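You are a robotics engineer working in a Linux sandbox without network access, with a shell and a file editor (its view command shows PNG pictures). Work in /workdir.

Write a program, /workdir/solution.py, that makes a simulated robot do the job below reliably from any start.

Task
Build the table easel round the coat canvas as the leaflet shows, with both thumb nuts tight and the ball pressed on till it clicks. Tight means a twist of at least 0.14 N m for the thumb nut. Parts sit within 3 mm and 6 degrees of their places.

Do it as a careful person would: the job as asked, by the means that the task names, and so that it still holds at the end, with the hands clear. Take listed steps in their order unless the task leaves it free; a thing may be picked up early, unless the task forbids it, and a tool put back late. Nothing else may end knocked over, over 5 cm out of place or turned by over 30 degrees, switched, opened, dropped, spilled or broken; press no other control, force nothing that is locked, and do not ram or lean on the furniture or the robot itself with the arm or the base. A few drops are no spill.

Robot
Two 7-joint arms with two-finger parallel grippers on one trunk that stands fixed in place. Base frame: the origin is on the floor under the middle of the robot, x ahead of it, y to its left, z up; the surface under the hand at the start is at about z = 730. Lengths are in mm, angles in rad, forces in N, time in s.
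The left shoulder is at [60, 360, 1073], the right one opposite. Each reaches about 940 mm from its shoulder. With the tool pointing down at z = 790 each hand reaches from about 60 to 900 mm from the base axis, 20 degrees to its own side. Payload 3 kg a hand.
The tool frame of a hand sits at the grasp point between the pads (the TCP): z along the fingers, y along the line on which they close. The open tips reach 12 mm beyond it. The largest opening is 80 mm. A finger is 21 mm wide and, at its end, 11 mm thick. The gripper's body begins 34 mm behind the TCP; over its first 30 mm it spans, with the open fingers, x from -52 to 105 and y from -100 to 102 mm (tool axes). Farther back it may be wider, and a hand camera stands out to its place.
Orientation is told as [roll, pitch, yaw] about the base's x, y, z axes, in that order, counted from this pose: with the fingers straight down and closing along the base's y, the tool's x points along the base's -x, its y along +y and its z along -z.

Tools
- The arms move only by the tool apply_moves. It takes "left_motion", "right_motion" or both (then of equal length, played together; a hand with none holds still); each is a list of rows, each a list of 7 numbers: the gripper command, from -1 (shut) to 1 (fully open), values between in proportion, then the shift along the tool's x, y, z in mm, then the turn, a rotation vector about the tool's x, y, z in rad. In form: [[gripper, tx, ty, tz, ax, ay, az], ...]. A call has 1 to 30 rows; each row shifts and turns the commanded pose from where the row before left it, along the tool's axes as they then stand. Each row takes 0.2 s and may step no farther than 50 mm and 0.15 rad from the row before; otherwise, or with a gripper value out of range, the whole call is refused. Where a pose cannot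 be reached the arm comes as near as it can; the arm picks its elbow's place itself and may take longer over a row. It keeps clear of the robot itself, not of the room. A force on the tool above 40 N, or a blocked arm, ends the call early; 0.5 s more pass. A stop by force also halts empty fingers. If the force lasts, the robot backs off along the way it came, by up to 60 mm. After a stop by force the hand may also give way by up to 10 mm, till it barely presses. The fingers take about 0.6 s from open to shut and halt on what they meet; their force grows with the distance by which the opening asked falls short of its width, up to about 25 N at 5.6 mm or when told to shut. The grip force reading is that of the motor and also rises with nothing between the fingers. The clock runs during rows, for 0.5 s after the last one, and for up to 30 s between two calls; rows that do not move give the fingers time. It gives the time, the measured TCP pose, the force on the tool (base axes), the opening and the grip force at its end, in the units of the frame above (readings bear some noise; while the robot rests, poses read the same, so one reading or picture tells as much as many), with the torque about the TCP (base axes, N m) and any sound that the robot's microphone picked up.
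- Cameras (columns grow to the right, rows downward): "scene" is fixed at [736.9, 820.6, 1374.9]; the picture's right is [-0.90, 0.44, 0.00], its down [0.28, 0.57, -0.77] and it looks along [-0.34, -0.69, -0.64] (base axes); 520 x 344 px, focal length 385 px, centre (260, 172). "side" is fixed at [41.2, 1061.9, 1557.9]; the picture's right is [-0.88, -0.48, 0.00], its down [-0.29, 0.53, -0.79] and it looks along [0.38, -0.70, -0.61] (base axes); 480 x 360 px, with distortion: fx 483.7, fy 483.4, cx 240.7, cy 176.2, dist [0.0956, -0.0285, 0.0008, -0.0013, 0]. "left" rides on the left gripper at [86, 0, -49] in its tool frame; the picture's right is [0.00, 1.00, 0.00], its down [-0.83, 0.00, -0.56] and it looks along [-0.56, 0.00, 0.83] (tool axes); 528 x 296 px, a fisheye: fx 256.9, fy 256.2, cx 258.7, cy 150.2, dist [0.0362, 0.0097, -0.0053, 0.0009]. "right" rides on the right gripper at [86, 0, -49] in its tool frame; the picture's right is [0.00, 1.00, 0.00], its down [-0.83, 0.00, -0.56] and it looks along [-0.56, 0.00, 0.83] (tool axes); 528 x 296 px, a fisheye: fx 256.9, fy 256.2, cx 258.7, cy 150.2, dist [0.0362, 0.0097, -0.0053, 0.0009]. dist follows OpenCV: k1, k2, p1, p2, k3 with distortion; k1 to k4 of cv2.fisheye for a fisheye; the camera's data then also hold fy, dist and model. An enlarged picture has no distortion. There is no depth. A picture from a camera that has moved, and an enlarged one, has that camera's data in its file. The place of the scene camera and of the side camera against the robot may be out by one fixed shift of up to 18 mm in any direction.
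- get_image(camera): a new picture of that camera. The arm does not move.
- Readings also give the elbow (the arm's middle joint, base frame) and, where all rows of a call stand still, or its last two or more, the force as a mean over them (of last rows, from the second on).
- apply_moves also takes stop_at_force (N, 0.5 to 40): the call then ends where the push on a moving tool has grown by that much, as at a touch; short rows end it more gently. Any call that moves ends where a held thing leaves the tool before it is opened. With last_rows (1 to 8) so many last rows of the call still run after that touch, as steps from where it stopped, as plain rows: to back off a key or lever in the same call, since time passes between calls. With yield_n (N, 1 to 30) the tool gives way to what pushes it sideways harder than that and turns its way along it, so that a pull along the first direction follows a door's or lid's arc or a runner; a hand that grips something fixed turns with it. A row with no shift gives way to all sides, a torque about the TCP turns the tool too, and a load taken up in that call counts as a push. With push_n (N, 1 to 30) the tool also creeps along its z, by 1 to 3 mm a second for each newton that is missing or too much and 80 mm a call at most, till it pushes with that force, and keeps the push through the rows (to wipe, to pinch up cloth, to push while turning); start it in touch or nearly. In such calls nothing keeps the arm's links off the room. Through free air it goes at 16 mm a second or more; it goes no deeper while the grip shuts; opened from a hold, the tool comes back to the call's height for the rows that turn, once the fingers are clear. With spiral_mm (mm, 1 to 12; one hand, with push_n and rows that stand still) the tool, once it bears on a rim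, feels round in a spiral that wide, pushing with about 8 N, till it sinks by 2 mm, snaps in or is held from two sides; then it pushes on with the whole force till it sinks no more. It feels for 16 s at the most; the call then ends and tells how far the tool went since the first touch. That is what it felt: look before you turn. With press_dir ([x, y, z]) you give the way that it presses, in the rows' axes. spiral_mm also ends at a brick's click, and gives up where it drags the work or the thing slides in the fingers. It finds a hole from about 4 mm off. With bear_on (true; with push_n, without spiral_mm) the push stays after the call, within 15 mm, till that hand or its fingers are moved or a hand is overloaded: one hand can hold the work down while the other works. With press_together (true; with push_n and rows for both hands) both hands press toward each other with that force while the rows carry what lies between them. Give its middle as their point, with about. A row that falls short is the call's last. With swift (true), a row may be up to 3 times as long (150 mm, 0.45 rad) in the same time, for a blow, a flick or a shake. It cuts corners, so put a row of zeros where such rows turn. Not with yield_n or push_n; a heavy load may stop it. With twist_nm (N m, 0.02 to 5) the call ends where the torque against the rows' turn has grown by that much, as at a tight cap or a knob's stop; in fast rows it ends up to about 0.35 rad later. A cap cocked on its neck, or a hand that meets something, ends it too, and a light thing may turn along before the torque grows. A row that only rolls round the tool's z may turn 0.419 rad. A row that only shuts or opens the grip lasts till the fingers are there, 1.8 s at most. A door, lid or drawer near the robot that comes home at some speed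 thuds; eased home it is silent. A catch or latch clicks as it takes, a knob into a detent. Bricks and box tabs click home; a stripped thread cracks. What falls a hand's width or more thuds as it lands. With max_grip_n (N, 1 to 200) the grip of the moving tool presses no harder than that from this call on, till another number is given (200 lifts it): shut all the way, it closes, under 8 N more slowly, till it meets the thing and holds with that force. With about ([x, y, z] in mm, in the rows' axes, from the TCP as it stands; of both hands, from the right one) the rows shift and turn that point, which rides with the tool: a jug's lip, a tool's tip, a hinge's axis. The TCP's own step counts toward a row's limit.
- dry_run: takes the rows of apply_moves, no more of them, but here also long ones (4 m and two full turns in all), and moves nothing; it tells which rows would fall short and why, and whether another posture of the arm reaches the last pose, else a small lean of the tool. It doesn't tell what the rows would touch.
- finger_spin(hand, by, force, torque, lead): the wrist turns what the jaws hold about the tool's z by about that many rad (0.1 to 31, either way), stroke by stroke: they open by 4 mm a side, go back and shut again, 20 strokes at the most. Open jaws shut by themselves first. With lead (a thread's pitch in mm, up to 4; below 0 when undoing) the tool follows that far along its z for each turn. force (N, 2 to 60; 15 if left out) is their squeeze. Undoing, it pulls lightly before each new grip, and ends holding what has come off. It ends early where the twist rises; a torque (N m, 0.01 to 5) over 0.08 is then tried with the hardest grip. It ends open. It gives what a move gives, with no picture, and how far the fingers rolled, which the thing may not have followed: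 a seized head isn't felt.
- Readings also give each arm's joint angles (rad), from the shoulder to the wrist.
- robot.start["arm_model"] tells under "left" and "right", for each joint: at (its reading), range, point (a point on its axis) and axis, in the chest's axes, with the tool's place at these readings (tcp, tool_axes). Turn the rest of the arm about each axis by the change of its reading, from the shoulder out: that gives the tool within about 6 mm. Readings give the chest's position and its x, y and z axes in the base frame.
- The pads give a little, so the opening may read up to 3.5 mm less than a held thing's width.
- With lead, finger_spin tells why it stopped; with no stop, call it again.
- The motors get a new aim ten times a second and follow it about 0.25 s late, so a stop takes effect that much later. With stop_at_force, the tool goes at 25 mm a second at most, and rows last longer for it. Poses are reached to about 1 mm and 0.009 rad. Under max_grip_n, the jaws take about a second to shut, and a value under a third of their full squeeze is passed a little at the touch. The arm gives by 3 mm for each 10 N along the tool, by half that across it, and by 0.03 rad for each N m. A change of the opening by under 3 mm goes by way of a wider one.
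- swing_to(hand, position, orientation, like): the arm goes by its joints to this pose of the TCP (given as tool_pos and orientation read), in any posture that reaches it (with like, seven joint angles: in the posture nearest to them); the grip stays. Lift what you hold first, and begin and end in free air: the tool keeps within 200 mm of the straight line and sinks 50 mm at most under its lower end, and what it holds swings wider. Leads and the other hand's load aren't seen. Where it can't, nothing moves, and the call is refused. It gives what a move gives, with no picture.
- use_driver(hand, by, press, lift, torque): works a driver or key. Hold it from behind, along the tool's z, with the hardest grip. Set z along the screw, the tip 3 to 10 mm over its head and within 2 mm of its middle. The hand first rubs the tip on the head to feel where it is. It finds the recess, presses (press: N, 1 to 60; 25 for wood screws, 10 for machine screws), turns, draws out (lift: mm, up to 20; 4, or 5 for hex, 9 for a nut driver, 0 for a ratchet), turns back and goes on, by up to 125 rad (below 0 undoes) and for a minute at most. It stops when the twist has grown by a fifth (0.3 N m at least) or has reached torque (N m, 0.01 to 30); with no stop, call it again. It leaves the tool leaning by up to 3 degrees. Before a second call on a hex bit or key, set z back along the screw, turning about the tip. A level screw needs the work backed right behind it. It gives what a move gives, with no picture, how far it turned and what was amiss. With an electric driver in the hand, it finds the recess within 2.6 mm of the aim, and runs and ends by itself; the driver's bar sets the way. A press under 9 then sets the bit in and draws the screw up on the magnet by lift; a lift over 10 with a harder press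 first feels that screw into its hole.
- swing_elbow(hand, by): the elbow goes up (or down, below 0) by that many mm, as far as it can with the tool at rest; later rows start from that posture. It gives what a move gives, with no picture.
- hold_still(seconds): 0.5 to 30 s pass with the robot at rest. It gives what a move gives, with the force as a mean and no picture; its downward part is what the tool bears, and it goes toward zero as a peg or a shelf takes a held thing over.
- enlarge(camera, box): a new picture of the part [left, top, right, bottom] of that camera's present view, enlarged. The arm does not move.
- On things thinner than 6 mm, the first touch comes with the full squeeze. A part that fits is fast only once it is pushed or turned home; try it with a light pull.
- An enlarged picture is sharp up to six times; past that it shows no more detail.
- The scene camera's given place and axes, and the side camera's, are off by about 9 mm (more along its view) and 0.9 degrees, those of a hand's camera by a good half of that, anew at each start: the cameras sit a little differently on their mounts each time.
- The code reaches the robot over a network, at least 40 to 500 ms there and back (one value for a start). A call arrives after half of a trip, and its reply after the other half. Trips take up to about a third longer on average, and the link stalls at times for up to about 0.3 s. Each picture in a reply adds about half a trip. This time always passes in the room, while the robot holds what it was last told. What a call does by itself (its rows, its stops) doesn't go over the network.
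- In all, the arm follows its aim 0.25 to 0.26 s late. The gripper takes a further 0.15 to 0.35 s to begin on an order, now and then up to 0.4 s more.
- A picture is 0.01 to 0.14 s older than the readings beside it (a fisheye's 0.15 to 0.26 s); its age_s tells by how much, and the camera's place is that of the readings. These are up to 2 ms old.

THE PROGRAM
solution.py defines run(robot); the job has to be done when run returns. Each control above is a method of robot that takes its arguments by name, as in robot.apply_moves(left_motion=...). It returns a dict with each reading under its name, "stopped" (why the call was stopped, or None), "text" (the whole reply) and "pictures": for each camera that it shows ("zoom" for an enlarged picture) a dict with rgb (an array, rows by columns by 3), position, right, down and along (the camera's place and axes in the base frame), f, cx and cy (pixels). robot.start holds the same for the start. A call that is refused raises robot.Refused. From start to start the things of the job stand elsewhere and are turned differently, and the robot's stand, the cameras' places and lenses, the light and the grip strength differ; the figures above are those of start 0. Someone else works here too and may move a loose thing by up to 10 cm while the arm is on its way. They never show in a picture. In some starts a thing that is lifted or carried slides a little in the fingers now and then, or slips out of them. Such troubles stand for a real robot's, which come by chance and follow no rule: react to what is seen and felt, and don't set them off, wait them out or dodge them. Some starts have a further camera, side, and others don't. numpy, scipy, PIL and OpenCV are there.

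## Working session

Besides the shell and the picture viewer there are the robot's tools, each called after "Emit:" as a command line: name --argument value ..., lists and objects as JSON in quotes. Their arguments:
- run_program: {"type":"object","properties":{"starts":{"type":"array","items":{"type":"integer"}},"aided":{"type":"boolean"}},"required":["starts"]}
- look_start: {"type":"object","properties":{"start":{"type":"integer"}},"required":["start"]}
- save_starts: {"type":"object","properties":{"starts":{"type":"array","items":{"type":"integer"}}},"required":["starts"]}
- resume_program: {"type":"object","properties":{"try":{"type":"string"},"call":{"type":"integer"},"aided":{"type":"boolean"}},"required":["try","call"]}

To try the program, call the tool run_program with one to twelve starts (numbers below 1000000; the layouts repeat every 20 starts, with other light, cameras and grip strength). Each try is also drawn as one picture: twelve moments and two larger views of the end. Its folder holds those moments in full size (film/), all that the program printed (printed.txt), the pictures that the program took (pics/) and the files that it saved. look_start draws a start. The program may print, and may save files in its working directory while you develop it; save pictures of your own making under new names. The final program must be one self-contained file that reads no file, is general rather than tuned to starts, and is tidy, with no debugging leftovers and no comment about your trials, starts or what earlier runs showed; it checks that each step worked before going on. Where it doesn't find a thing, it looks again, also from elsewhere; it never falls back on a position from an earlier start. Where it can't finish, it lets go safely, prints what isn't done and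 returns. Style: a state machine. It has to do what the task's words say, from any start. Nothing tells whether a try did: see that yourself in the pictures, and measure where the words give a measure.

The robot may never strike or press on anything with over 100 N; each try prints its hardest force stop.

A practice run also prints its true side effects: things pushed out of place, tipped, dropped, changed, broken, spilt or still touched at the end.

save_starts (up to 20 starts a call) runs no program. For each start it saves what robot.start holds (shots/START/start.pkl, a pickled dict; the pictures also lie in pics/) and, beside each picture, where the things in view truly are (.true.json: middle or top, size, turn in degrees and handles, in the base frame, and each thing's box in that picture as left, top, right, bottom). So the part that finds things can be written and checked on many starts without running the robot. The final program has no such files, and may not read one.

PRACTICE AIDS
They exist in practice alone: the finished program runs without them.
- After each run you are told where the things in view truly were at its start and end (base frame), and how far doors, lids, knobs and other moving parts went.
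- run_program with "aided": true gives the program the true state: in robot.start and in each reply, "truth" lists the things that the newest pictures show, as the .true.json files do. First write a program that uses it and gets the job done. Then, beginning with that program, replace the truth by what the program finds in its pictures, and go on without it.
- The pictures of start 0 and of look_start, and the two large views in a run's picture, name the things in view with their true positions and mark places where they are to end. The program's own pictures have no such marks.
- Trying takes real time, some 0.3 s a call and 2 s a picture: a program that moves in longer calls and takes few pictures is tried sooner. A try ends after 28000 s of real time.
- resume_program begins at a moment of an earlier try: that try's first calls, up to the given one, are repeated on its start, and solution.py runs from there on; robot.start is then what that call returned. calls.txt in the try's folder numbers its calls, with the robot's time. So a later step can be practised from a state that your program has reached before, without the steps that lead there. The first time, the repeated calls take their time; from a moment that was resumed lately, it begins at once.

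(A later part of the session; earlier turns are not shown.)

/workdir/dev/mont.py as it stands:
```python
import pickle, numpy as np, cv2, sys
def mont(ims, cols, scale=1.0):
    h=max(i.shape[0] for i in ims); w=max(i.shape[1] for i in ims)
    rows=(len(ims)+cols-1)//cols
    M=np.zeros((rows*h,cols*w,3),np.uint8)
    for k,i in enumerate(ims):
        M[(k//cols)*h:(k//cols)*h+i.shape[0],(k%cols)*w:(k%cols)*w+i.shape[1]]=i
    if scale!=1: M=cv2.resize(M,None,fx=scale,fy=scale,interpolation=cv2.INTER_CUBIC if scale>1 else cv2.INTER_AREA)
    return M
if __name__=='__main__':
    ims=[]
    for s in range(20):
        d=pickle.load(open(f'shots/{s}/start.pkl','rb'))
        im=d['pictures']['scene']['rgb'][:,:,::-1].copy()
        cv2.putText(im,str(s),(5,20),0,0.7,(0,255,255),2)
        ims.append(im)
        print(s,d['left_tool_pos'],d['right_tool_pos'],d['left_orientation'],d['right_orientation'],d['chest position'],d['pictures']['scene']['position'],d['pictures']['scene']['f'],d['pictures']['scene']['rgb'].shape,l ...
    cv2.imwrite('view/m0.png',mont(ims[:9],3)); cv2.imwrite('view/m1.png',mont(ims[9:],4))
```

```bash
cd /workdir; cat src/d_arms.py; cat src/e_world.py | head -330
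```

```text
# ---------------------------------------------------------------------------
# The arms: their reach, their outline, and their commands
# ---------------------------------------------------------------------------

SIDES = ('left', 'right')
TOOL_DOWN = np.diag([-1.0, 1.0, -1.0])
MOUNT = frame((86.2, 0, -48.6), tool_frame((0, 0, 0), (-0.5636, 0, 0.8260), (-0.8260, 0, -0.5636))[:3, :3])
LENS = (257.0, np.array([258.7, 150.2]), np.array([528, 296]))    # focal length, centre, size
FINGER_TIP, FINGER_HALF = 12.0, 10.5


class Trouble(Exception):
    """A step did not work out."""


class Refusal(Trouble):
    """The robot would not carry out a command."""


@functools.lru_cache(maxsize=None)
def hand_boxes(opening):
    """The hand as boxes in tool axes: middles and half sizes. The first eight are the fingers."""
    spans = [((-FINGER_HALF, FINGER_HALF), sorted((side * opening / 2, side * (opening / 2 + thickness))), z)
             for side in (-1, 1)
             for thickness, z in ((12.5, (5, FINGER_TIP)), (16.5, (-4, 5)), (20.5, (-14, -4)), (26, (-36, -14)))]
    spans += [((-32, 30.5), (-101, 102), (-112, -34)), ((-44, 44), (-92, 92), (-152, -110)),     # body and wrist
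              ((-52, -30), (-18, 18), (-83, -45)), ((-39, -30), (-27, 27), (-83, -45))]
    spans += [(x, (-half, half), z) for x, half, z in (                                           # the camera
        ((30, 40), 6, (-100, -70)), ((30, 45), 11, (-112, -81)), ((40, 62), 6, (-93, -76)), ((62, 80), 11, (-88, -68)),
        ((84, 97), 14, (-84, -50)), ((73, 103), 14, (-82, -59)), ((74, 109), 14, (-76, -67)))]
    spans = np.array(spans, float)
    return spans.mean(2), (spans[..., 1] - spans[..., 0]) / 2


def box_corners(middles, halves):
    signs = np.array(list(itertools.product((-1, 1), repeat=3)))
    return middles[:, None] + signs * halves[:, None]


def box_distance(points, middles, halves):
    """Each point's distance from the nearest of the boxes; below 0 inside."""
    points, middles, halves = (np.asarray(a.T, np.float32, 'C') for a in (points, middles, halves))
    out = np.abs(points[:, None] - middles[..., None]) - halves[..., None]
    return (np.sqrt((np.maximum(out, 0) ** 2).sum(0)) + np.minimum(out.max(0), 0)).min(0)


@functools.lru_cache(maxsize=None)
def hand_shape(opening):
    shape = Shape()
    for corners in box_corners(*hand_boxes(opening)):
        shape.solid(corners)
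    return shape.done(spacing=7.0)


@functools.lru_cache(maxsize=None)
def finger_shape(opening):
    """The fingers, a little enlarged, as they screen the hand's own camera."""
    shape = Shape()
    middles, halves = hand_boxes(opening)
    for corners in box_corners(middles[:8], halves[:8] + (0, 1, 0)):
        shape.solid(corners)
    return shape.done(spacing=30.0)


class Chain:
    """One arm's joints, for many postures at a time."""

    def __init__(self, model, chest):
        self.at = np.array(model['at'])
        self.low, self.high = np.array(model['range']).T
        self.middle = (self.low + self.high) / 2
        self.points = apply(chest, model['point'])
        self.axes = unit(model['axis']) @ chest[:3, :3].T
        self.tool = chest @ frame(model['tcp'], np.array(model['tool_axes']).T)
        self.skews = np.array([np.cross(np.eye(3), a) for a in self.axes])

    def forward(self, q):
        """Tool poses, and the points and axes of the joints."""
        q = np.atleast_2d(q) - self.at
        R, t = np.tile(np.eye(3), (len(q), 1, 1)), np.zeros((len(q), 3))
        points, axes = [], []
        for angle, point, axis, K in zip(q.T, self.points, self.axes, self.skews):
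            points.append(R @ point + t)
            axes.append(R @ axis)
            R = R @ (np.eye(3) + np.sin(angle)[:, None, None] * K
                     + (1 - np.cos(angle))[:, None, None] * (K @ K))
            t = points[-1] - R @ point
        T = np.tile(np.eye(4), (len(q), 1, 1))
        T[:, :3, :3], T[:, :3, 3] = R @ self.tool[:3, :3], R @ self.tool[:3, 3] + t
        return T, np.stack(points, 1), np.stack(axes, 1)

    def _guess(self, targets):
        """An elbow-up posture that faces each target, with the hand rolled to suit."""
        q = np.tile([0, 0.1, 0, 1.9, 0, 1.1, -0.8], (len(targets), 1))
        out = targets[:, :3, 3] - 200 * targets[:, :3, 2] - self.points[0]
        q[:, 0] = np.arctan2(out[:, 1], out[:, 0]) * np.sign(self.axes[0, 2])
        T, _, axes = self.forward(q)
        D = T[:, :3, :3].transpose(0, 2, 1) @ targets[:, :3, :3]
        roll = np.arctan2(D[:, 1, 0] - D[:, 0, 1], D[:, 0, 0] + D[:, 1, 1])
        q[:, 6] += roll * np.sign((axes[:, 6] * T[:, :3, 2]).sum(1))
        q[:, 6] -= 2 * np.pi * np.round((q[:, 6] - self.middle[6]) / (2 * np.pi))
        return q

    def solve(self, targets, start=None):
        """Joint angles for the poses, and how much strain each means (inf: out of reach)."""
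        targets = np.reshape(targets, (-1, 4, 4))
        q = self._guess(targets) if start is None else np.array(np.broadcast_to(start, (len(targets), 7)))
        half, size, busy = self.high - self.middle - 0.03, np.ones(len(q)), np.arange(len(q))
        for i in range(40):
            now = np.clip(q[busy], self.middle - half, self.middle + half)
            T, points, axes = self.forward(now)
            error = np.hstack([(targets[busy, :3, 3] - T[:, :3, 3]) / 300, Rotation.from_matrix(
                targets[busy, :3, :3] @ T[:, :3, :3].transpose(0, 2, 1)).as_rotvec()])
            q[busy], size[busy] = now, np.linalg.norm(error, axis=1)
            outward = (now - self.middle) / half
            J = np.concatenate([np.cross(axes, T[:, None, :3, 3] - points) / 300, axes], 2)
            pull = -(0.15 * now * [0, 0, 1, 0, 0.15, 0, 0] + 0.3 * outward ** 15) * (i < 28)
            wanted = error / np.maximum(1, size[busy] / 0.4)[:, None] - np.einsum('nji,nj->ni', J, pull)
            free = J * (1.02 - outward ** 24)[..., None]            # a joint near its end is spared
            damped = free.transpose(0, 2, 1) @ J + 0.002 * np.eye(6)
            going = (i < 39) & ((i < 16) | (size[busy] > 5e-4))
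            q[busy[going]] += (pull + (free @ np.linalg.solve(damped, wanted[..., None]))[..., 0])[going]
            busy = busy[going]
            if not len(busy):
                break
        room = np.minimum(q - self.low, self.high - q)
        strain = ((np.maximum(0, 1 - room / 0.35) ** 2).sum(1) * 3 + 0.25 * q[:, 2] ** 2 + 0.08 * q[:, 4] ** 2
                  + 6 * np.maximum(0, 0.95 - q[:, 3]) ** 2 + 40 * np.maximum(0, 0.75 - q[:, 3]) ** 2
                  + 2 * np.maximum(0, 0.35 - q[:, 5]) ** 2)
        return q, np.where(size < 2e-3, strain, np.inf)

    def pieces(self, q):
        """The arm up to the hand as rods: their ends and radii."""
        T, points, _ = self.forward(q)
        shoulder, bend, elbow, wrist, last = points[0, [1, 2, 3, 4, 6]]
        back = T[0, :3, 2]
        return [(shoulder, bend, 75), (elbow, wrist, 62), (wrist, last - 112 * back, 52),
                (last - 112 * back, last - 45 * back, 47)]

    def links(self, q):
        """Balls that cover those rods: middles and radii."""
        pieces = list(zip(self.pieces(q), (5, 10, 4, 4)))
        return (np.vstack([np.linspace(a, b, n) for (a, b, _), n in pieces]),
                np.concatenate([np.full(n, r) for (_, _, r), n in pieces]))


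class Arm:
    """One arm with its gripper and camera."""

    def __init__(self, rig, side):
        self.rig, self.side = rig, side
        self.outward = Y if side == 'left' else -Y
        self.chain = Chain(rig.start['arm_model'][side],
                           frame(rig.start['chest position'], np.array(rig.start['chest axes']).T))
        self.camera = Camera()
        self.held, self.grasp = None, None    # the part in the fingers, and the tool's pose in its axes
        self.width = 0.0                      # of the part, where it is held
        self.snags = []                       # tool poses that have led to trouble in the present step
        self.read(rig.start)
        self.aim = self.pose                  # the commanded pose
        self.grip = 1.0

    def read(self, reply):
        R = Rotation.from_euler('xyz', reply[self.side + '_orientation']).as_matrix() @ TOOL_DOWN
        self.pose = frame(reply[self.side + '_tool_pos'], R)
        self.q = np.array(reply[self.side + '_joint angles'])
        self.force, self.moment = np.array(reply[self.side + '_ft_force']), np.array(reply[self.side + '_moment'])
        self.opening = reply[self.side + '_opening']
        if self.held:
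            self.held.pose = self.pose @ inv(self.grasp)

    def rows(self, poses, pace):
        rows, last = [], self.aim
        for pose in poses:
            distance, angle = gap(last, pose)
            n, first = int(np.ceil(max(distance / pace, angle / min(0.008 * pace, 0.14), 1e-6))), last
            for i in range(n):
                following = between(first, pose, (i + 1) / n)
                step, last = inv(last) @ following, following
                rows.append([self.grip, *map(float, step[:3, 3]), *map(float, rotvec(step))])
        return rows

    def send(self, rows, **options):
        """Play rows, and keep track of the commanded pose."""
        reply = self.rig.call('apply_moves', **{self.side + '_motion': rows}, **options)
        start, stopped = self.aim, reply['stopped']
        for row in rows:
            self.aim = self.aim @ frame(row[1:4], rot(row[4:]))
        if stopped and "row's line" in stopped:
            line, gone = (np.r_[T[:3, 3], 200 * rotvec(T)] for T in (inv(start) @ self.aim, inv(start) @ self.pose))
            self.aim = between(start, self.aim, gone @ line / (line @ line + 1e-9))
        elif stopped:
            self.aim = self.pose
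        self.check_hold()
        return reply

    def follow(self, poses, pace, **options):
        """Play poses one after the other; gives why the arm stopped early, or None."""
        rows = self.rows(poses, pace)
        for i in range(0, len(rows), 30):
            stopped = self.send(rows[i:i + 30], **options)['stopped']
            if stopped:
                return stopped
        return None

    def move(self, *poses, pace=8.0):
        """Go along straight lines through free air."""
        stopped = self.follow(poses, pace)
        distance, angle = gap(self.pose, self.aim)
        if stopped or distance > 8 or angle > 0.05:
            self.aim = self.pose
            raise (Trouble if stopped else Refusal)(f'the {self.side} arm did not get there: {stopped or "it fell short"}')

    def feel(self, pose, force, pace=5.0):
        """Go slowly and straight to a pose; tells whether a push of that force ended it first."""
        return bool(self.follow([pose], pace, stop_at_force=force))

    def trim(self):
        """Take some of the miss of a free move for a lasting one, which the next moves make up for."""
        self.aim = between(self.aim, self.pose, 0.35)

    def swing(self, pose, posture):
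        """Go through free air by the joints, so that the elbow ends where it is meant to."""
        angles = Rotation.from_matrix(pose[:3, :3] @ TOOL_DOWN).as_euler('xyz')
        reply = self.rig.call('swing_to', hand=self.side, position=pose[:3, 3].tolist(),
                              orientation=angles.tolist(), like=posture.tolist())
        self.aim = pose
        if reply['stopped'] or gap(self.pose, pose)[0] > 6:
            self.aim = self.pose
            self.check_hold()
            raise Trouble(f'the {self.side} arm was stopped: {reply["stopped"]}')
        self.check_hold()

    def ease(self, pose):
        """Make a very small move by the joints, which ends truer than one by rows."""
        try:
            self.swing(pose, self.q)
        except Refusal:
            self.move(pose, pace=2)

    def check_hold(self):
        if self.held and self.opening < max(self.width - 7, 1):
            kind, self.held = self.held.kind, None
            raise Trouble(f'the {kind} slipped out of the fingers')

    def set_opening(self, width, **options):
        self.grip = float(np.clip(width / 40 - 1, -1, 1))
        self.send([[self.grip, 0, 0, 0, 0, 0, 0]], **options)

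    def outline(self):
        """The hand and the arm, as they screen the other hand's camera."""
        rods, ball = Shape(), unit([v for v in itertools.product((-1, 0, 1), repeat=3) if any(v)])
        for a, b, radius in self.chain.pieces(self.q):
            rods.solid(np.vstack([a + radius * ball, b + radius * ball]))
        return [(hand_shape(round(self.opening)), self.pose), (rods.done(300.0), np.eye(4))]

    def picture(self, point, size):
        """An enlarged picture of about size mm round a point."""
        self.rig.come_to_rest()
        focal, centre, frame_size = LENS
        q = apply(inv(self.pose @ MOUNT @ self.camera.offset), point)
        off = max(np.hypot(q[0], q[1]), 1e-6)
        angle = np.arctan2(off, q[2])
        middle = centre + focal * angle * (1 + 0.036 * angle ** 2) * q[:2] / off
        half = float(np.clip(focal * np.arctan(size / 2 / np.linalg.norm(q)), 30, 147))
        middle = np.clip(middle, half, frame_size - half)
        box = [int(v) for v in (*(middle - half), *(middle + half))]
        picture = self.rig.robot.enlarge(camera=self.side, box=box)['pictures']['zoom']
        view = View(picture, self.camera)
        self.pose = view.given @ inv(MOUNT)
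        if self.held:
            self.held.pose = self.pose @ inv(self.grasp)
        view.screens = [(finger_shape(round(self.opening)), self.pose), *self.rig.other(self).outline()]
        return view


class Rig:
    """Both arms, kept up to date with each reply of the robot."""

    def __init__(self, robot):
        self.robot, self.start = robot, robot.start
        self.arms = [Arm(self, side) for side in SIDES]
        self.resting = True
        self.clicked = False                  # a click has been heard since this was last cleared

    def other(self, arm):
        return self.arms[arm is self.arms[0]]

    def call(self, tool, **arguments):
        try:
            reply = getattr(self.robot, tool)(**arguments)
        except self.robot.Refused as refusal:
            raise Refusal(f'{tool} was refused: {refusal}') from None
        for arm in self.arms:
            arm.read(reply)
        self.resting = tool == 'hold_still'
        self.clicked |= any(line.startswith('heard') and ('click' in line or 'snap' in line)
                            for line in reply['text'].splitlines())
        return reply

    def come_to_rest(self):
        """Pictures are older than their readings, so the arms must have stood for a moment."""
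        if not self.resting:
            self.call('hold_still', seconds=0.6)
# ---------------------------------------------------------------------------
# What stands where, and how an arm gets about between it
# ---------------------------------------------------------------------------

TABLE_HEIGHT = 730.0
FAR = 40.0                 # clearances are not told apart beyond this
ALOOF = 80.0               # the further room that an arm is left for fine work
HAND_BALLS = [(0, -60, -75), (0, 60, -75), (70, 0, -70), (0, 0, -25)]


class Thing:
    """Something in the room, with its best known pose."""

    def __init__(self, kind, pose):
        self.kind, self.pose = kind, pose
        self.built_in = kind in ('mat', 'room', 'leaflet', 'box')

    @property
    def shape(self):
        return SHAPES[self.kind]

    @property
    def centre(self):
        return apply(self.pose, self.shape.centre)


class World:
    """The table with all that has been found on it."""

    def __init__(self, things=(), mat=None):
        self.things, self.mat = list(things), mat

    def without(self, *things):
        return World([thing for thing in self.things if thing not in things], self.mat)

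    def floor(self, points):
        """The height of the mat or the table under the points."""
        points = np.asarray(points, float)
        if not self.mat:
            return np.full(points.shape[:-1], TABLE_HEIGHT + MAT_THICKNESS)
        off_mat = (np.abs(apply(inv(self.mat.pose), points)[..., :2]) > MAT_HALF).any(-1)
        return self.mat.pose[2, 3] - MAT_THICKNESS * off_mat

    def lift(self, shape, pose):
        """How high a thing is over the mat or the table."""
        points = apply(pose, shape.cloud)
        return (points[:, 2] - self.floor(points)).min()

    def on_table(self, points):
        local = apply(inv(self.mat.pose), points)[..., :2]
        return ((local > TABLE[0] + 2) & (local < TABLE[1] - 2)).all(-1)

    def add(self, kind, pose):
        self.things.append(Thing(kind, pose))
        return self.things[-1]

    def loose(self):
        return [thing for thing in self.things if not thing.built_in]

    def solids(self, *but):
        return [(thing.shape, thing.pose) for thing in self.things if thing not in but]

    def standing(self):
        return [thing for thing in self.things if thing.kind not in ('mat', 'room')]

    def screens(self, *but):
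        """The solids that hide or explain parts of a picture."""
        return [(thing.shape, thing.pose) for thing in self.standing() if thing not in but]


class Space:
    """What one arm has to keep clear of: the things and the other arm.

    The other arm's links are left a wide berth, as the robot demands, and so is its hand at any poses ahead of it:
    close by, its moves are less true.
    """

    def __init__(self, world, arm, but=(), ahead=(), alone=False, around=None):
        self.world, self.arm = world, arm
        other = arm.rig.other(arm)
        solids = world.solids(arm.held, *but)
        self.balls, self.radii = np.zeros((0, 3)), np.zeros(0)
        if not alone:
            solids += [(hand_shape(round(other.opening)), pose) for pose in (other.pose, *ahead)]
            postures = [other.q, *(other.chain.solve(np.array(ahead), other.q)[0] if ahead else ())]
            balls = [*map(other.chain.links, postures), *[(apply(T, HAND_BALLS), np.full(4, 50.0)) for T in ahead]]
            self.balls, self.radii = map(np.concatenate, zip(*balls))
            self.radii = self.radii + ALOOF
        self.cloud = np.vstack([np.zeros((1, 3))] + [apply(T, shape.cloud) for shape, T in solids])
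        self.tree = cKDTree(self.cloud, balanced_tree=False)
        if around:
            self.cloud = self.cloud[np.linalg.norm(self.cloud - around[0], axis=1) < around[1]]

    def height(self, poses, opening):
        """How far the hand's lowest point is over the table, for one pose or many."""
        corners = box_corners(*hand_boxes(round(opening))).reshape(-1, 3)
        corners = corners @ np.swapaxes(poses[..., :3, :3], -1, -2) + poses[..., None, :3, 3]
        return (corners[..., 2] - self.world.floor(corners)).min(-1)

    def hand(self, pose, opening, far=FAR):
        """The hand's distance from all but the table."""
        boxes, back = hand_boxes(round(opening)), inv(pose)
        x, y, z = near = (back[:3, :3] @ self.cloud.T + back[:3, 3:]).astype(np.float32)
        slab = (np.abs(x) < 44 + far) & (np.abs(y) < 102 + far) | (np.abs(x - 29) < 81 + far) & (np.abs(y) < 18 + far)
        fingers = (np.abs(x) < FINGER_HALF + far) & (np.abs(y) < opening / 2 + 25 + far) & (z < FINGER_TIP + far)
        near = near[:, (z > -152 - far) & (slab & (z < far - 35) | fingers)]
        return min(box_distance(near.T, *boxes).min(initial=far),
                   (box_distance(apply(back, self.balls), *boxes) - self.radii).min(initial=far))

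    def load(self, shape, pose):
        """A carried part's distance from other things, and its height over the table."""
        points = apply(pose, shape.cloud[::1 + len(shape.cloud) // 250])
        distance = min(self.tree.query(points, distance_upper_bound=FAR)[0].min(), FAR)
        return distance, (points[:, 2] - self.world.floor(points)).min()

    def links(self, q, arm):
        """An arm's distance from everything."""
        balls, radii = arm.chain.links(q)
        apart = np.linalg.norm(balls[:, None] - self.balls, axis=2) - radii[:, None] - self.radii
        return min((self.tree.query(balls, distance_upper_bound=120)[0] - radii).min(), apart.min(initial=FAR),
                   (balls[:, 2] - radii - self.world.floor(balls)).min())

    def room(self, pose, q):
        """Distance from things and height over the table, of the arm as it is loaded now."""
        arm = self.arm
        room = np.array([min(self.hand(pose, arm.opening), self.links(q, arm)), self.height(pose, arm.opening)])
        if arm.held:
            room = np.minimum(room, self.load(arm.held.shape, pose @ inv(arm.grasp)))
        return room


def joint_path(arm, postures):
    """Tool poses and postures, close together, along straight moves of the joints."""
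    chain, steps = arm.chain, [postures[0]]
    for a, b in zip(postures, postures[1:]):
        probe = chain.forward(np.linspace(a, b, 9))[0]
        size = max(max(d / 38, angle / 0.125) for d, angle in map(gap, probe, probe[1:]))
        steps += list(np.linspace(a, b, int(8 * size) + 2)[1:])
    return chain.forward(np.array(steps))[0], steps


def legs(arm, a, b):
    """Postures from a on to b, between which the tool's way is nearly straight."""
    points = arm.chain.forward(np.linspace(a, b, 9))[0][:, :3, 3]
    bulge = np.linalg.norm(points - np.linspace(points[0], points[-1], 9), axis=1).max()
    if bulge < 110 and points[:, 2].min() > points[[0, -1], 2].min() - 25 and np.abs(b - a).max() < 1.9:
        return [b]
    return legs(arm, a, (a + b) / 2) + legs(arm, (a + b) / 2, b)


def routes(arm, goal):
    """Lists of poses to go by on the way to goal, the plainest first."""
    start, shoulder = arm.pose, arm.chain.points[1]
    yield []

    def raised(pose, height, inward=0.0):
        offset = inward * unit((shoulder - pose[:3, 3]) * (1, 1, 0))
        return shifted(pose, offset + max(height - pose[2, 3], 0) * Z)

    low, high = sorted((start[2, 3], goal[2, 3]))
    heights = sorted({high, high + 50, *(h for h in (900, 980, 1060, 1130, 1200) if h > high + 80)})
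    for height in heights:
        yield [raised(start, height), raised(goal, height)]
        for inward in (90, 200):
            yield [raised(start, height, inward), raised(goal, height, inward)]
    for height, back in itertools.product(heights[1:], (60, 130)):
        out, into = start @ frame(-back * Z), goal @ frame(-back * Z)
        yield [out, raised(out, height, back), raised(into, height, back), into]
    rest = rest_pose(arm)
    for lift in (0, 60, 140):
        yield [shifted(start, lift * Z), rest, shifted(goal, lift * Z)]


def rest_pose(arm):
    return frame((340, 0, TABLE_HEIGHT + 420) + 450 * arm.outward, TOOL_DOWN)


def grow_way(arm, first, last, clear):
    """A clear way between two postures, from two trees of moves that grow toward each other; or None."""
    rng, chain = np.random.default_rng(len(arm.snags)), arm.chain
    ends = chain.forward(np.array([first, last]))[0]
    poses = [shifted(between(*ends, rng.uniform()), rng.normal((-50, 0, 130), 120))
             @ turn(rng.normal(0, (0.25, 0.25, 0.7))) for _ in range(250)]
    samples, strains = chain.solve(np.array(poses))
    trees = [[[first]], [[last]]]                      # each holds the ways from its root

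    def reach(tree, target):
        way = min(tree, key=lambda way: np.linalg.norm((way[-1] - target) * (2, 2, 1.5, 1.5, 0.7, 0.7, 0.5)))
        poses, steps = joint_path(arm, [way[-1], target])
        passed = list(itertools.takewhile(lambda step: clear(*step), zip(poses[1:], steps[1:])))
        if passed:
            tree.append([*way, passed[-1][1]])
        return tree[-1] if passed else way

    for i, sample in enumerate(samples[strains < 3]):
        one = reach(trees[i % 2], sample)
        other = reach(trees[1 - i % 2], one[-1])
        if np.allclose(one[-1], other[-1]):
            return (one + other[-2::-1])[::1 if i % 2 == 0 else -1]
    return None


def plan_travel(world, arm, goal, like=None, hard=False):
    """The postures to go by on a clear way to goal, or None. If hard, a winding way will do."""
    space = Space(world, arm)
    (last,), (strain,) = arm.chain.solve(goal, like)
    if np.isinf(strain):
        return None
    ends = [(pose, space.room(pose, q)) for pose, q in ((arm.pose, arm.q), (goal, last))]

    def clear(pose, q, wanted=(14, 45)):
        for end, room in ends:
            wanted = np.minimum(wanted, room - 2 + 0.2 * max(gap(end, pose)[0] - 20, 0))
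        return (space.room(pose, q) >= wanted).all()

    def open_way(postures, wanted=(14, 45)):
        poses, steps = joint_path(arm, postures)
        return all(clear(poses[i], steps[i], wanted) for i in np.argsort(np.arange(len(poses)) % 4, kind='stable'))

    def plain_ways():
        for route in routes(arm, goal):
            starts = [arm.q if 2 * i < len(route) else last for i in range(len(route))]
            postures, strains = arm.chain.solve(np.array(route), np.array(starts)) if route else ((), [0])
            if max(strains) < strain + 3:
                yield [arm.q, *postures, last]

    way = next((way for wanted in ((30, 65), (14, 45)) for way in plain_ways() if open_way(way, wanted)), None)
    if not way and hard:
        way = grow_way(arm, arm.q, last, clear)
        for i in reversed(range(1, len(way or ()) - 1)):
            if open_way([way[i - 1], way[i + 1]]):
                del way[i]
    return way and [q for a, b in zip(way, way[1:]) for q in legs(arm, a, b)]


def take_leg(arm, pose, posture, halvings=2):
    """Go by the joints to a posture; a leg that the robot refuses is taken in halves."""
    try:
        arm.swing(pose, posture)
    except Refusal:
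        if halvings:
            middle = (arm.q + posture) / 2
            take_leg(arm, arm.chain.forward(middle)[0][0], middle, halvings - 1)
            take_leg(arm, pose, posture, halvings - 1)
        elif np.abs(posture - arm.q).max() < 0.5:
            arm.move(*joint_path(arm, [arm.q, posture])[0][1:-1], pose, pace=12)
        else:
            raise


def travel(world, arm, goal, like=None, way=None):
    """Take the hand to a pose through free air, in a posture near to like if that is given."""
    distance, angle = gap(arm.pose, goal)
    if distance < 2 and angle < 0.015:
        return
    way = way or plan_travel(world, arm, goal, like, hard=True)
    if not way:
        raise Trouble(f'the {arm.side} arm finds no clear way')
    for posture in way[:-1]:
        if np.abs(posture - arm.q).max() > 0.05:
            take_leg(arm, arm.chain.forward(posture)[0][0], posture)
    take_leg(arm, goal, way[-1])


def try_travel(world, arm, goal, like=None):
    """Tells whether there was a plain way to a pose, and the robot took it."""
    way = plan_travel(world, arm, goal, like)
    try:
        if way:
            travel(world, arm, goal, way=way)
    except Refusal:
        return False
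    return bool(way)


def park(world, arm):
    travel(world, arm, rest_pose(arm))


@functools.lru_cache(maxsize=None)
def view_stations(elevations):
    """Camera poses at unit distance that look at the origin."""
    stations = []
    for elevation, azimuth, roll in itertools.product(elevations, range(0, 360, 24), (-35, 0, 35)):
        a, e = azimuth * DEG, elevation * DEG
        along = np.array([np.cos(a) * np.cos(e), np.sin(a) * np.cos(e), -np.sin(e)])
        aside = np.clip((elevation - 56) * 0.4, -5, 12) * DEG
        stations.append(tool_frame(-along, along, Z) @ turn(roll * DEG * Z) @ turn(-aside * X))
    return np.array(stations)


def go_and_see(world, arm, points, distance, dislike, but=(), ahead=(), elevations=(84, 68, 54, 41, 29)):
    """Take the hand's camera to where it sees the points well; tells whether it got there.

    dislike gives a cost for each direction from the points to the camera.
    """
    middle, stations = points.mean(0), view_stations(elevations)
    space, screens = Space(world, arm, ahead=ahead), [*world.solids(*but), *arm.rig.other(arm).outline()]
    good = []
    for stretch in (1.0, 1.4, 1.9, 2.5):
        if len(good) > 3 and 1.2 * (stretch - 1) > sorted(good, key=lambda entry: entry[0])[1][0] - 0.2:
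            break
        cameras = stations.copy()
        cameras[:, :3, 3] = middle + distance * stretch * stations[:, :3, 3]
        poses = cameras @ inv(MOUNT @ arm.camera.offset)
        postures, strains = arm.chain.solve(poses)
        costs = strains + dislike(stations[:, :3, 3]) + 1.2 * (stretch - 1) + 0.12 * np.abs(postures - arm.q).max(1)
        for i in np.argsort(costs):
            if np.isinf(costs[i]) or (len(good) > 5 and costs[i] > sorted(cost for cost, _ in good)[3]):
                break
            if (space.room(poses[i], postures[i]) > (28, 55)).all():
                good.append((costs[i] + 6 * screened(cameras[i, :3, 3], points, screens).mean(), poses[i]))
    return any(try_travel(world, arm, pose) for _, pose in sorted(good, key=lambda entry: entry[0])[:10])
```

```bash
cd /workdir; cat dev/fake.py | head -60; cat dev/lib.py | head -80; grep -h -i "slipped" runs/03*/printed.txt | sort | uniq -c; grep -l -i slipped runs/03*/printed.txt
```

```text
exec(open('/workdir/dev/lib.py').read())
class Fake:
    class Refused(Exception): pass
    def __init__(s): s.n=0
    def bind(s,b,pic):
        s.b=b; s.pic=pic; s.st={a.side:dict(T=a.pose.copy(),q=a.q.copy(),o=a.opening) for a in b.rig.arms}
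    def reply(s):
        r={'stopped':None,'text':'clock: 1'}; s.n+=1
        for k,v in s.st.items():
            r.update({k+'_tool_pos':v['T'][:3,3],k+'_orientation':Rotation.from_matrix(v['T'][:3,:3]@TOOL_DOWN).as_euler('xyz'),k+'_joint angles':v['q'],k+'_ft_force':np.random.normal(0,.6,3),k+'_moment':np.random.normal(0,.025,3),k+'_opening':v['o']})
        return r
    def arm(s,k): return s.b.rig.arms[SIDES.index(k)]
    def apply_moves(s,**k):
        for side in SIDES:
            for row in k.get(side+'_motion',()):
                v=s.st[side]; v['T']=v['T']@frame(row[1:4],rot(row[4:])); v['q']=s.arm(side).chain.solve(v['T'],v['q'])[0][0]
                if row[0]>-1: v['o']=40*(row[0]+1)
        return s.reply()
    def swing_to(s,hand,position,orientation,like):
        s.st[hand].update(T=frame(position,Rotation.from_euler('xyz',orientation).as_matrix()@TOOL_DOWN),q=np.array(like)); return s.reply()
    def hold_still(s,seconds): return s.reply()
    def enlarge(s,camera,box):
        C=s.st[camera]['T']@MOUNT
        return {'pictures':{'zoom':dict(rgb=s.pic,position=C[:3,3],right=C[:3,0],down=C[:3,1],along=C[:3,2],f=600,cx=264,cy=264)}}
def fake(run,pat):
    r=Fake(); b=_load(sorted(glob.glob(f'/workdir/runs/{run}*/ck/*{pat}*'))[0],r); r.bind(b,np.random.randint(100,110,(528,528,3)).astype(np.uint8))
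    for k,v in dict(misses=0,doubted=None).items(): vars(b).setdefault(k,v)
    if not isinstance(b.doubts,Counter): b.doubts=Counter()
    b.rig.clicked=False
    for a in b.rig.arms: a.moment=np.zeros(3)
    return b
import glob,pickle,sys,time
sys.path.insert(0,'/workdir/dev')
from mont import mont
for _f in sorted(glob.glob('/workdir/src/*.py')): exec(compile(open(_f).read(),_f,'exec'))
np.set_printoptions(precision=2,suppress=True,linewidth=160)
def overlay(view,things,up=1,col=(0,0,255),flip=True,others=(),label=None):
    im=view.rgb[:,:,::-1].copy()
    if up!=1: im=cv2.resize(im,None,fx=up,fy=up,interpolation=cv2.INTER_CUBIC)
    for sh,T in things:
        p,px,n=visible_edges(sh,T,view,others)
        for q in px: cv2.circle(im,tuple(int(round(((v+0.5)*up-0.5)*16)) for v in q),14,col,-1,cv2.LINE_AA,4)
    if flip: im=im[::-1,::-1].copy()
    if label: cv2.putText(im,label,(5,20),0,0.6,(0,255,255),2)
    return im
def p6(T): return np.r_[T[:3,3],np.degrees(rotvec(T))]
def edge_report(sh,T,views,reach=1.2):
    """per straight edge: 3D offset of the real edge from the model's"""
    acc={}
    for v in views:
        p,px,n=visible_edges(sh,T,v)
        if not len(p): continue
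        sc=v.scale(apply(T,sh.centre)); off,st=nearest_edges(v,px,n,reach*sc)
        r=pixel_rates(v,apply(T,p),n)@T[:3,:3]/sc
        for i in range(len(p)):
            j=np.flatnonzero((sh.points==p[i]).all(1))
            if not len(j): continue
            t=np.abs(sh.tangents[j[0]])
            if t.max()<0.99999: continue
            key=tuple('*' if t[a]>0.5 else round(float(p[i,a]),1) for a in range(3))
            acc.setdefault(key,[]).append((*r[i],off[i]/sc,st[i]))
    out=[]
    for k,a in sorted(acc.items(),key=lambda x:str(x[0])):
        a=np.array(a)
        if a[:,4].sum()<5: continue
        s=robust_step(a[:,:3],a[:,3],a[:,4],0.25,np.eye(3)*0.3,np.zeros(3))
        out.append('('+' '.join('*' if k[i]=='*' else f'{k[i]:g}{s[i]:+.1f}' for i in range(3))+')')
    print(' '.join(out))
NAMES={'upright':'easel upright','ledge':'easel ledge','rail':'head rail','mast':'easel mast','drawer':'pencil drawer','clamp':'canvas clamp','ball':'ball finial','peg':'brass peg','nut':'thumb nut','pot':'blue water pot','brush':'short red brush','box':'easel box','canvas':'coat canvas'}
def load_world(run):
    T,C=pickle.load(open(run+'/world.pkl','rb')); w=World()
    for k,P in T: w.add(k,P)
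    w.mat=w.things[0]; cams={}
    for s,(o,st) in zip(SIDES,C): cams[s]=Camera(); cams[s].offset=o; cams[s].stretch=st
    return w,cams
def load_views(run,cams=None):
    out=[]; cams=cams or {s:Camera() for s in SIDES}
    for tag,side,p,arms in pickle.load(open(run+'/log.pkl','rb')):
        v=View(p,cams[side]); v.side=side; v.tag=tag
        v.screens=[((finger_shape if s==side else hand_shape)(round(o)),T) for s,(T,o) in zip(SIDES,arms)]
        out.append(v)
    return out
def vs_truth(s,kind,P):
    c=apply(P,SHAPES[kind].centre)
    t=min([t for t in truth(s) if t['name']==NAMES[kind]],key=lambda t:np.linalg.norm(t['centre']-c))
    return c-t['centre'],np.degrees(np.arccos((P[:3,:3]@(Y if kind=='brush' else Z))[2])),t['tilt']
import json,os
def truth(start):
    out=[]
    for f in ('side','left','right','scene'):
        fn=f'/workdir/shots/{start%20}/pics/000_{f}.true.json'
        if os.path.exists(fn):
            for t in json.load(open(fn))['things']:
                if not any(t['name']==o['name'] and t['centre']==o['centre'] for o in out): out.append(t)
    return out

LIE=rot(np.pi/2*X)
def kit(b):
    def lying(kind,c): return Thing(kind,frame(b+c,LIE)@frame(-SHAPES[kind].centre))
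    return [Thing('mat',frame(b+(-47.5,0,0))),Thing('box',frame(b)),lying('upright',(-172.5,237,15)),lying('upright',(-120.5,237,15)),lying('mast',(87.5,236,17)),Thing('canvas',frame(b+(82.5,-275,0))),Thing('brush',frame(b+(5.5,-225,13)))]
def true_box(start):
    b=np.array([t for t in truth(start) if t['name']=='easel upright'][0]['centre'],float); u=[t['centre'] for t in truth(start) if t['name']=='easel upright']
    b=np.array([np.round((min(x[0] for x in u)+172.5-537.5)/50)*50+537.5,u[0][1]-237,738]); return b
_p6=p6
exec(compile(open('/workdir/dev/harness.py').read(),'harness','exec'))
def note(*a): print(*a)
def snap(*a,**k): pass
def ck(run,pat): return _load(sorted(glob.glob(f'/workdir/runs/{run}*/ck/*{pat}*'))[0])
def snapped(run,pat): return _load(sorted(glob.glob(f'/workdir/runs/{run}*/snap/*{pat}*.pkl'))[0])
def sub_fit(sh,T,views,sel,reach=1.5,radial=None,others=()):
    """3D shift (+ radius change) of the selected edge points"""
      1 CARRY: the nut slipped out of the fingers
      1 CARRY: the rail slipped out of the fingers
      1 INSERT: the canvas slipped out of the fingers
      1 PICK: the canvas slipped out of the fingers
      1 PICK: the rail slipped out of the fingers
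runs/032_start23/printed.txt
runs/034_start40/printed.txt
runs/034_start42/printed.txt
runs/034_start49/printed.txt
runs/034_start56/printed.txt
```

```bash
cd /workdir; head -c 1500 runs/034_start46/log.txt; echo; grep -h "in hand" runs/034_start46/log.txt | head -5; python3 - <<'E'
import re,glob,collections
d=collections.defaultdict(list)
for f in sorted(glob.glob('runs/03[24]_*/log.txt')):
    step=None
    for l in open(f):
        m=re.search(r'== *(.*?) ([A-Z_]+)\s*$',l)
        if m: step=m.group(1)
        if 'in hand' in l:
            d[step].append((float(l.split()[-1]),f[5:16]))
for k,v in d.items():
    s=sorted(x for x,_ in v); print(k,len(s),s[:6],s[len(s)//2])
E
```

```text
[0 0s] == - SURVEY cpu 3 real 0 mem 119
[35 34s] fixed [636.49  83.21 737.28   0.    -0.     0.11] 1 12
[90 116s] hole 0.0 [ 0.  0. -1.]
[90 116s] world [639.81  79.27 737.85  -0.     0.     0.15] [687.96  79.84 738.1    0.    -0.     0.1 ] [] [array([-6.32,  3.34,  0.  , -0.41,  0.04,  0.36]), array([ 0.77, -2.28,  3.39,  0.1 , -0.2 , -0.14])]
[90 116s] == - FORESEE cpu 69 real 352 mem 302
[90 116s] errands [('peg', array([795.18,  -5.25, 744.71]))]
[90 116s] == - NEXT_STEP cpu 107 real 555 mem 302
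[90 116s] == right_upright FIND cpu 107 real 555 mem 302
[100 162s] lay flat peg 0.76 -0.33 (0.94, 0.94)
[100 162s] part [777.98   3.33 743.92 113.79 -29.67 115.52] plan stopover left 2.8 3.82 grip [ 11.87   0.    39.     0.   -70.    -0.  ] z [ 0.31 -0.15 -0.94] 28.7
[100 162s] == right_upright PICK cpu 122 real 630 mem 302
[107 190s] last look [-0.05 -0.1  -0.06 -0.09 -0.04 -0.  ] 0.68 76
[110 196s] closed 11.1 12.7 [-0.42 -0.69 -0.15 -0.12  0.17 -0.14] [-0.2  0.2  0. ]
[111 198s] == right_upright CARRY cpu 123 real 648 mem 302
[111 198s] route stopover 1.02 z [ 0.    0.34 -0.94] x [0.   0.94 0.34] 28.7 0
[111 198s] == right_upright PUT_DOWN cpu 129 real 665 mem 302
[117 218s] put [ 0.18 -0.35 -0.62 -0.04  0.11  0.12]
[118 220s] released [-0.3 -1.   0.2] 28.3
[119 222s] == right_upright FIND cpu 129 real 680 mem 302
[127 231s] lay flat upright 3.21 7.58 (0.9, 0.9)
[127 231s] part [566.8  399.21 752.74  90.01   0.03   0.02] plan direct left 0.28 0.46 grip [  0.    -2.64  85.   -7
[153 275s] in hand [-1.95 -0.85 -0.55  0.17 -0.25  0.56] 0.57
[203 357s] in hand [-1.33 -0.85  0.33  0.25  0.11  0.24] 0.69
[274 490s] in hand [-0.41 -0.09 -0.49 -0.02 -0.34  1.76] 0.84
[372 717s] in hand [ 0.73  0.02  0.43  1.36  0.1  -1.8 ] 0.87
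[423 799s] in hand [ 0.06  0.64  0.2   0.39 -0.25 -0.23] 0.69
None 404 [0.31, 0.39, 0.57, 0.63, 0.64, 0.68] 0.84
```

```bash
cd /workdir; python3 - <<'E'
import re,glob,collections
d=collections.defaultdict(list)
for f in sorted(glob.glob('runs/03[24]_*/log.txt')):
    step=None
    for l in open(f):
        m=re.search(r'== (\S+) ([A-Z_]+) cpu',l)
        if m: step=m.group(1).replace('right_','').replace('left_',''); st=m.group(2)
        if 'in hand' in l:
            v=[float(x) for x in re.findall(r'-?\d+\.?\d*',l.split('in hand')[1])]
            d[step].append(v[-1])
            if max(map(abs,v[:3]))>3.5 or max(map(abs,v[3:6]))>4 or v[-1]<0.66: print(f[5:16],step,st,l.strip())
for k,v in d.items():
    s=sorted(v); print(k,len(s),s[:6],s[len(s)//2])
E
grep -h -i -E "slid|slip|moved|someone" runs/034*/replies.txt | cut -c1-200 | sort | uniq -c | sort -rn | head
```

```text
032_start21 ledge ALIGN [399 715s] in hand [ 0.05 -0.48 -0.82 -0.33  5.7  -0.25] 0.78
032_start21 ledge ALIGN [478 859s] in hand [ 4.12  0.43  1.99 -0.02 -2.45  0.15] 0.85
032_start25 upright ALIGN [158 285s] in hand [ 0.12  0.75  3.8   0.06 -9.87  0.15] 0.82
032_start30 thumb_nut CONFIRM [691 1357s] in hand [-0.73 -0.42 -0.04  2.07 -9.04  1.4 ] 0.84
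032_start30 ball CONFIRM [1097 2112s] in hand [ 3.24 -0.57 -7.31  1.88  0.92 -0.4 ] 0.74
032_start30 ball CONFIRM [1126 2166s] in hand [-0.63  0.07 -5.65 -0.31 -0.77  0.1 ] 0.72
032_start31 upright CONFIRM [126 212s] in hand [-4.1  -0.13 -1.05 -0.08  1.7  -0.28] 0.88
032_start31 thumb_nut ALIGN [571 1069s] in hand [-0.62  0.03  0.7  -0.59 -4.4   0.04] 0.77
032_start33 mast CONFIRM [836 1610s] in hand [-0.09 -0.54 -2.77  0.06  5.13 -0.03] 0.75
032_start33 mast ALIGN [851 1631s] in hand [ 0.97  0.27  2.82  0.02 -4.78 -0.04] 0.82
032_start33 mast CONFIRM [872 1664s] in hand [ 7.   -0.44 -2.79 -0.    2.36  0.08] 0.71
032_start33 mast ALIGN [887 1686s] in hand [-6.7   0.52  1.42  0.02 -1.57  0.09] 0.88
034_start42 canvas ALIGN [803 1693s] in hand [ 9.74 -0.28 -1.19  0.02 -0.24 -0.02] 0.63
034_start42 canvas ALIGN [823 1727s] in hand [ 0.8  -0.28  1.68 -0.06  0.15 -0.12] 0.64
034_start42 canvas CONFIRM [833 1744s] in hand [-9.89 -0.45  4.62  0.1   6.06  0.23] 0.39
034_start42 canvas ALIGN [851 1780s] in hand [-0.92  0.1   1.48  0.24  0.4   0.09] 0.31
034_start44 thumb_nut ALIGN [578 1082s] in hand [ 0.88 -0.12  0.76  0.04 -6.32 -0.01] 0.82
034_start44 thumb_nut ALIGN [601 1120s] in hand [-0.32 -0.13 -0.6  -1.07  5.91 -0.65] 0.78
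034_start46 upright ALIGN [153 275s] in hand [-1.95 -0.85 -0.55  0.17 -0.25  0.56] 0.57
034_start48 thumb_nut ALIGN [590 1140s] in hand [ 0.53  0.18  1.04  1.34 -6.47  0.5 ] 0.82
034_start49 thumb_nut ALIGN [491 1075s] in hand [-0.21 -0.51  1.26  0.8  -6.11 -0.06] 0.79
034_start49 thumb_nut ALIGN [512 1117s] in hand [-0.61  0.29 -0.55 -0.21  4.13 -0.17] 0.89
upright 61 [0.57, 0.69, 0.69, 0.7, 0.7, 0.72] 0.82
peg 61 [0.74, 0.78, 0.79, 0.79, 0.79, 0.79] 0.87
ledge 37 [0.69, 0.74, 0.76, 0.77, 0.78, 0.78] 0.82
head_rail 26 [0.77, 0.82, 0.82, 0.83, 0.84, 0.84] 0.85
mast 32 [0.71, 0.73, 0.73, 0.75, 0.75, 0.76] 0.83
canvas 27 [0.31, 0.39, 0.63, 0.64, 0.7, 0.71] 0.82
clamp 40 [0.76, 0.8, 0.82, 0.82, 0.83, 0.83] 0.87
ball 22 [0.68, 0.72, 0.72, 0.74, 0.82, 0.86] 0.89
drawer 18 [0.7, 0.72, 0.73, 0.73, 0.75, 0.76] 0.79
pot 18 [0.73, 0.75, 0.76, 0.76, 0.76, 0.76] 0.77
brush 16 [0.79, 0.82, 0.83, 0.84, 0.86, 0.87] 0.88
thumb_nut 46 [0.76, 0.77, 0.78, 0.79, 0.79, 0.81] 0.87
```

```bash
cd /workdir; ls runs/034_start42/snap | tail -12; ls runs/034_start42/ck | tail -22 | head -12; sed -n 1,200p dev/harness.py
```

```text
0834_CONFIRM.jpg
0834_CONFIRM.pkl
0852_ALIGN.jpg
0852_ALIGN.pkl
0862_VERIFY.jpg
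0862_VERIFY.pkl
0872_VERIFY.jpg
0872_VERIFY.pkl
0875_VERIFY.jpg
0875_VERIFY.pkl
0883_VERIFY.jpg
0883_VERIFY.pkl
0835_canvas_ALIGN.pkl
0835_canvas_CARRY.pkl
0852_canvas_INSERT.pkl
0857_canvas_RECOVER.pkl
0858_canvas_VERIFY.pkl
0872_canvas_VERIFY.pkl
0892_canvas_FIND.pkl
0954_canvas_FIND.pkl
0954_canvas_RECOVER.pkl
1019_canvas_FIND.pkl
1019_canvas_RECOVER.pkl
1081_canvas_FIND.pkl
import resource,pickle,json,os,sys,time,types,traceback,glob
np.set_printoptions(precision=2,suppress=True,linewidth=200)
_D=types.SimpleNamespace(n=0,clock=0.0,log=None,stop=None,t0=time.time(),last=None)
def p6(T): return np.r_[T[:3,3],np.degrees(rotvec(T))].round(2)
def note(*a):
    _D.troubles=getattr(_D,'troubles',0)+(a[0]=='TROUBLE')
    a=[tuple(round(float(y),2) for y in x) if isinstance(x,tuple) and all(isinstance(y,(int,float,np.number)) for y in x) else round(float(x),2) if isinstance(x,(float,np.floating)) else x for x in a]
    with open('log.txt','a') as f: print(f'[{_D.n} {_D.clock:.0f}s]',*a,file=f)
def snap(tag,views,things,others=()):
    ims=[]
    for view in views:
        im=view.rgb[:,:,::-1].copy()
        for sh,T in things:
            for q in visible_edges(sh,T,view,[o for o in others if o[1] is not T])[1]: cv2.circle(im,tuple(int(round(v*16)) for v in q),14,(0,0,255),-1,cv2.LINE_AA,4)
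        ims.append(cv2.resize(im[::-1,::-1],(528,528)))
    if ims:
        os.makedirs('snap',exist_ok=True); cv2.imwrite(f'snap/{_D.n:04d}_{tag}.jpg',np.hstack(ims),[1,92])
        for v in views: v._cache={}
        _dump((views,[(next(k for k,s in SHAPES.items() if s is sh),T) for sh,T in things if any(s is sh for s in SHAPES.values())]),f'snap/{_D.n:04d}_{tag}.pkl')
class _Spy:
    def __init__(s,robot): s._r=robot; s.Refused=robot.Refused; s.start=robot.start
    def __getattr__(s,name):
        f=getattr(s._r,name)
        def call(**k):
            _D.n+=1
            if time.time()-_D.t0>_D.real+200: print('capped'); raise _Stop()
            try: r=f(**k)
            except s.Refused as e: note('REFUSED',name,e); raise
            _D.clock=r.get('clock',_D.clock); _D.last=r
            with open('replies.txt','a') as o:
                print(_D.n,name,{a:(f'{len(b)} rows' if a.endswith('motion') else b) for a,b in k.items()},' | '.join(l for l in r.get('text','').split('\n') if not any(w in l for w in('elbow','chest'))),file=o)
            return r
        return call
class _P(pickle.Pickler):
    def persistent_id(s,o):
        if isinstance(o,_Spy): return ('robot',)
        if isinstance(o,State): return ('state',o.name)
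        if isinstance(o,type) and globals().get(o.__name__) is o and o.__module__==State.__module__: return ('class',o.__name__)
        if isinstance(o,Shape):
            for k,v in SHAPES.items():
                if v is o: return ('shape',k)
            if len(o.solids)==8: return ('fingers',int(round(2*(np.abs(o.solids[0][:,1]).max()-12))))
            if len(o.solids)==len(hand_boxes(10)[0]): return ('hand',int(round(2*np.abs(o.solids[0][:,1]).min())))
        return None
class _Any:
    def __new__(c,*a): return object.__new__(c)
def _dump(o,fn):
    with open(fn,'wb') as f: _P(f).dump(o)
def _load(fn,robot=None):
    class U(pickle.Unpickler):
        def persistent_load(s,p):
            return robot if p[0]=='robot' else State[p[1]] if p[0]=='state' else globals().get(p[1],_Any) if p[0]=='class' else SHAPES[p[1]] if p[0]=='shape' else finger_shape(p[1]) if p[0]=='fingers' else hand_shape(p[1])
    return U(open(fn,'rb')).load()
class _Stop(Exception): pass
def checkpoint(b):
    os.makedirs('ck',exist_ok=True); name=b.step.name.replace(' ','_') if b.step else '-'
    for v in b.views or (): v._cache={}
    st=b.rig.start; b.rig.start=None; _dump(b,f'ck/{_D.n:04d}_{name}_{b.state.name}.pkl'); b.rig.start=st
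    note('==',name,b.state.name,f'cpu {time.process_time():.0f} real {time.time()-_D.t0:.0f} mem {resource.getrusage(0).ru_maxrss//1000}')
    if _D.troubles>=_D.most or _D.clock>_D.cap or time.time()-_D.t0>_D.real: print('capped'); raise _Stop()
    if _D.stop and re.search(_D.stop,f'{name} {b.state.name}') and _D.n>_D.n0: raise _Stop()
import re,ctypes
def _one_thread():
        for n in ('scipy_openblas_set_num_threads64_','scipy_openblas_set_num_threads'):
            try: getattr(ctypes.CDLL(l),n)(1)
            except Exception: pass
_one_thread()
def run(robot):
    cv2.setNumThreads(1)
    cfg=json.load(open('/workdir/dev/cfg.json')); _D.stop=cfg.get('stop'); _D.most=int(cfg.get('most',99)); _D.cap=float(cfg.get('cap',2600)); _D.real=float(cfg.get('real',4000)); spy=_Spy(robot); _D.n0=0
    try:
        if robot.start.get('clock',1)>0.5:
            start=re.search(r'start(\d+)',os.getcwd()).group(1); fn=cfg['resume'][start]
            b=_load(fn,spy); _D.n=_D.n0=int(os.path.basename(fn).split('_')[0]); note('resumed',fn)
            for k in [k for k,v in vars(b).items() if hasattr(Builder,k) or isinstance(v,_Any)]: delattr(b,k)
            for k,v in vars(Builder(types.SimpleNamespace(start=pickle.load(open(f'/workdir/shots/{int(start)%20}/start.pkl','rb'))))).items():
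                if k not in vars(b): setattr(b,k,v)
            if cfg.get('state'): b.state=State[cfg['state']]
        else: b=Builder(spy)
        start=re.search(r'start(\d+)',os.getcwd()).group(1)
        if cfg.get('skip'+start): STEPS[:]=[s for s in STEPS if not re.search(cfg['skip'+start],s.name)]
        if cfg.get('script'): exec(open(cfg['script']).read(),{**globals(),'b':b})
        else: b.run(); checkpoint(b)
    except _Stop: print('stopped as asked')
    except Exception: note(traceback.format_exc()); print(traceback.format_exc()[-600:])
```

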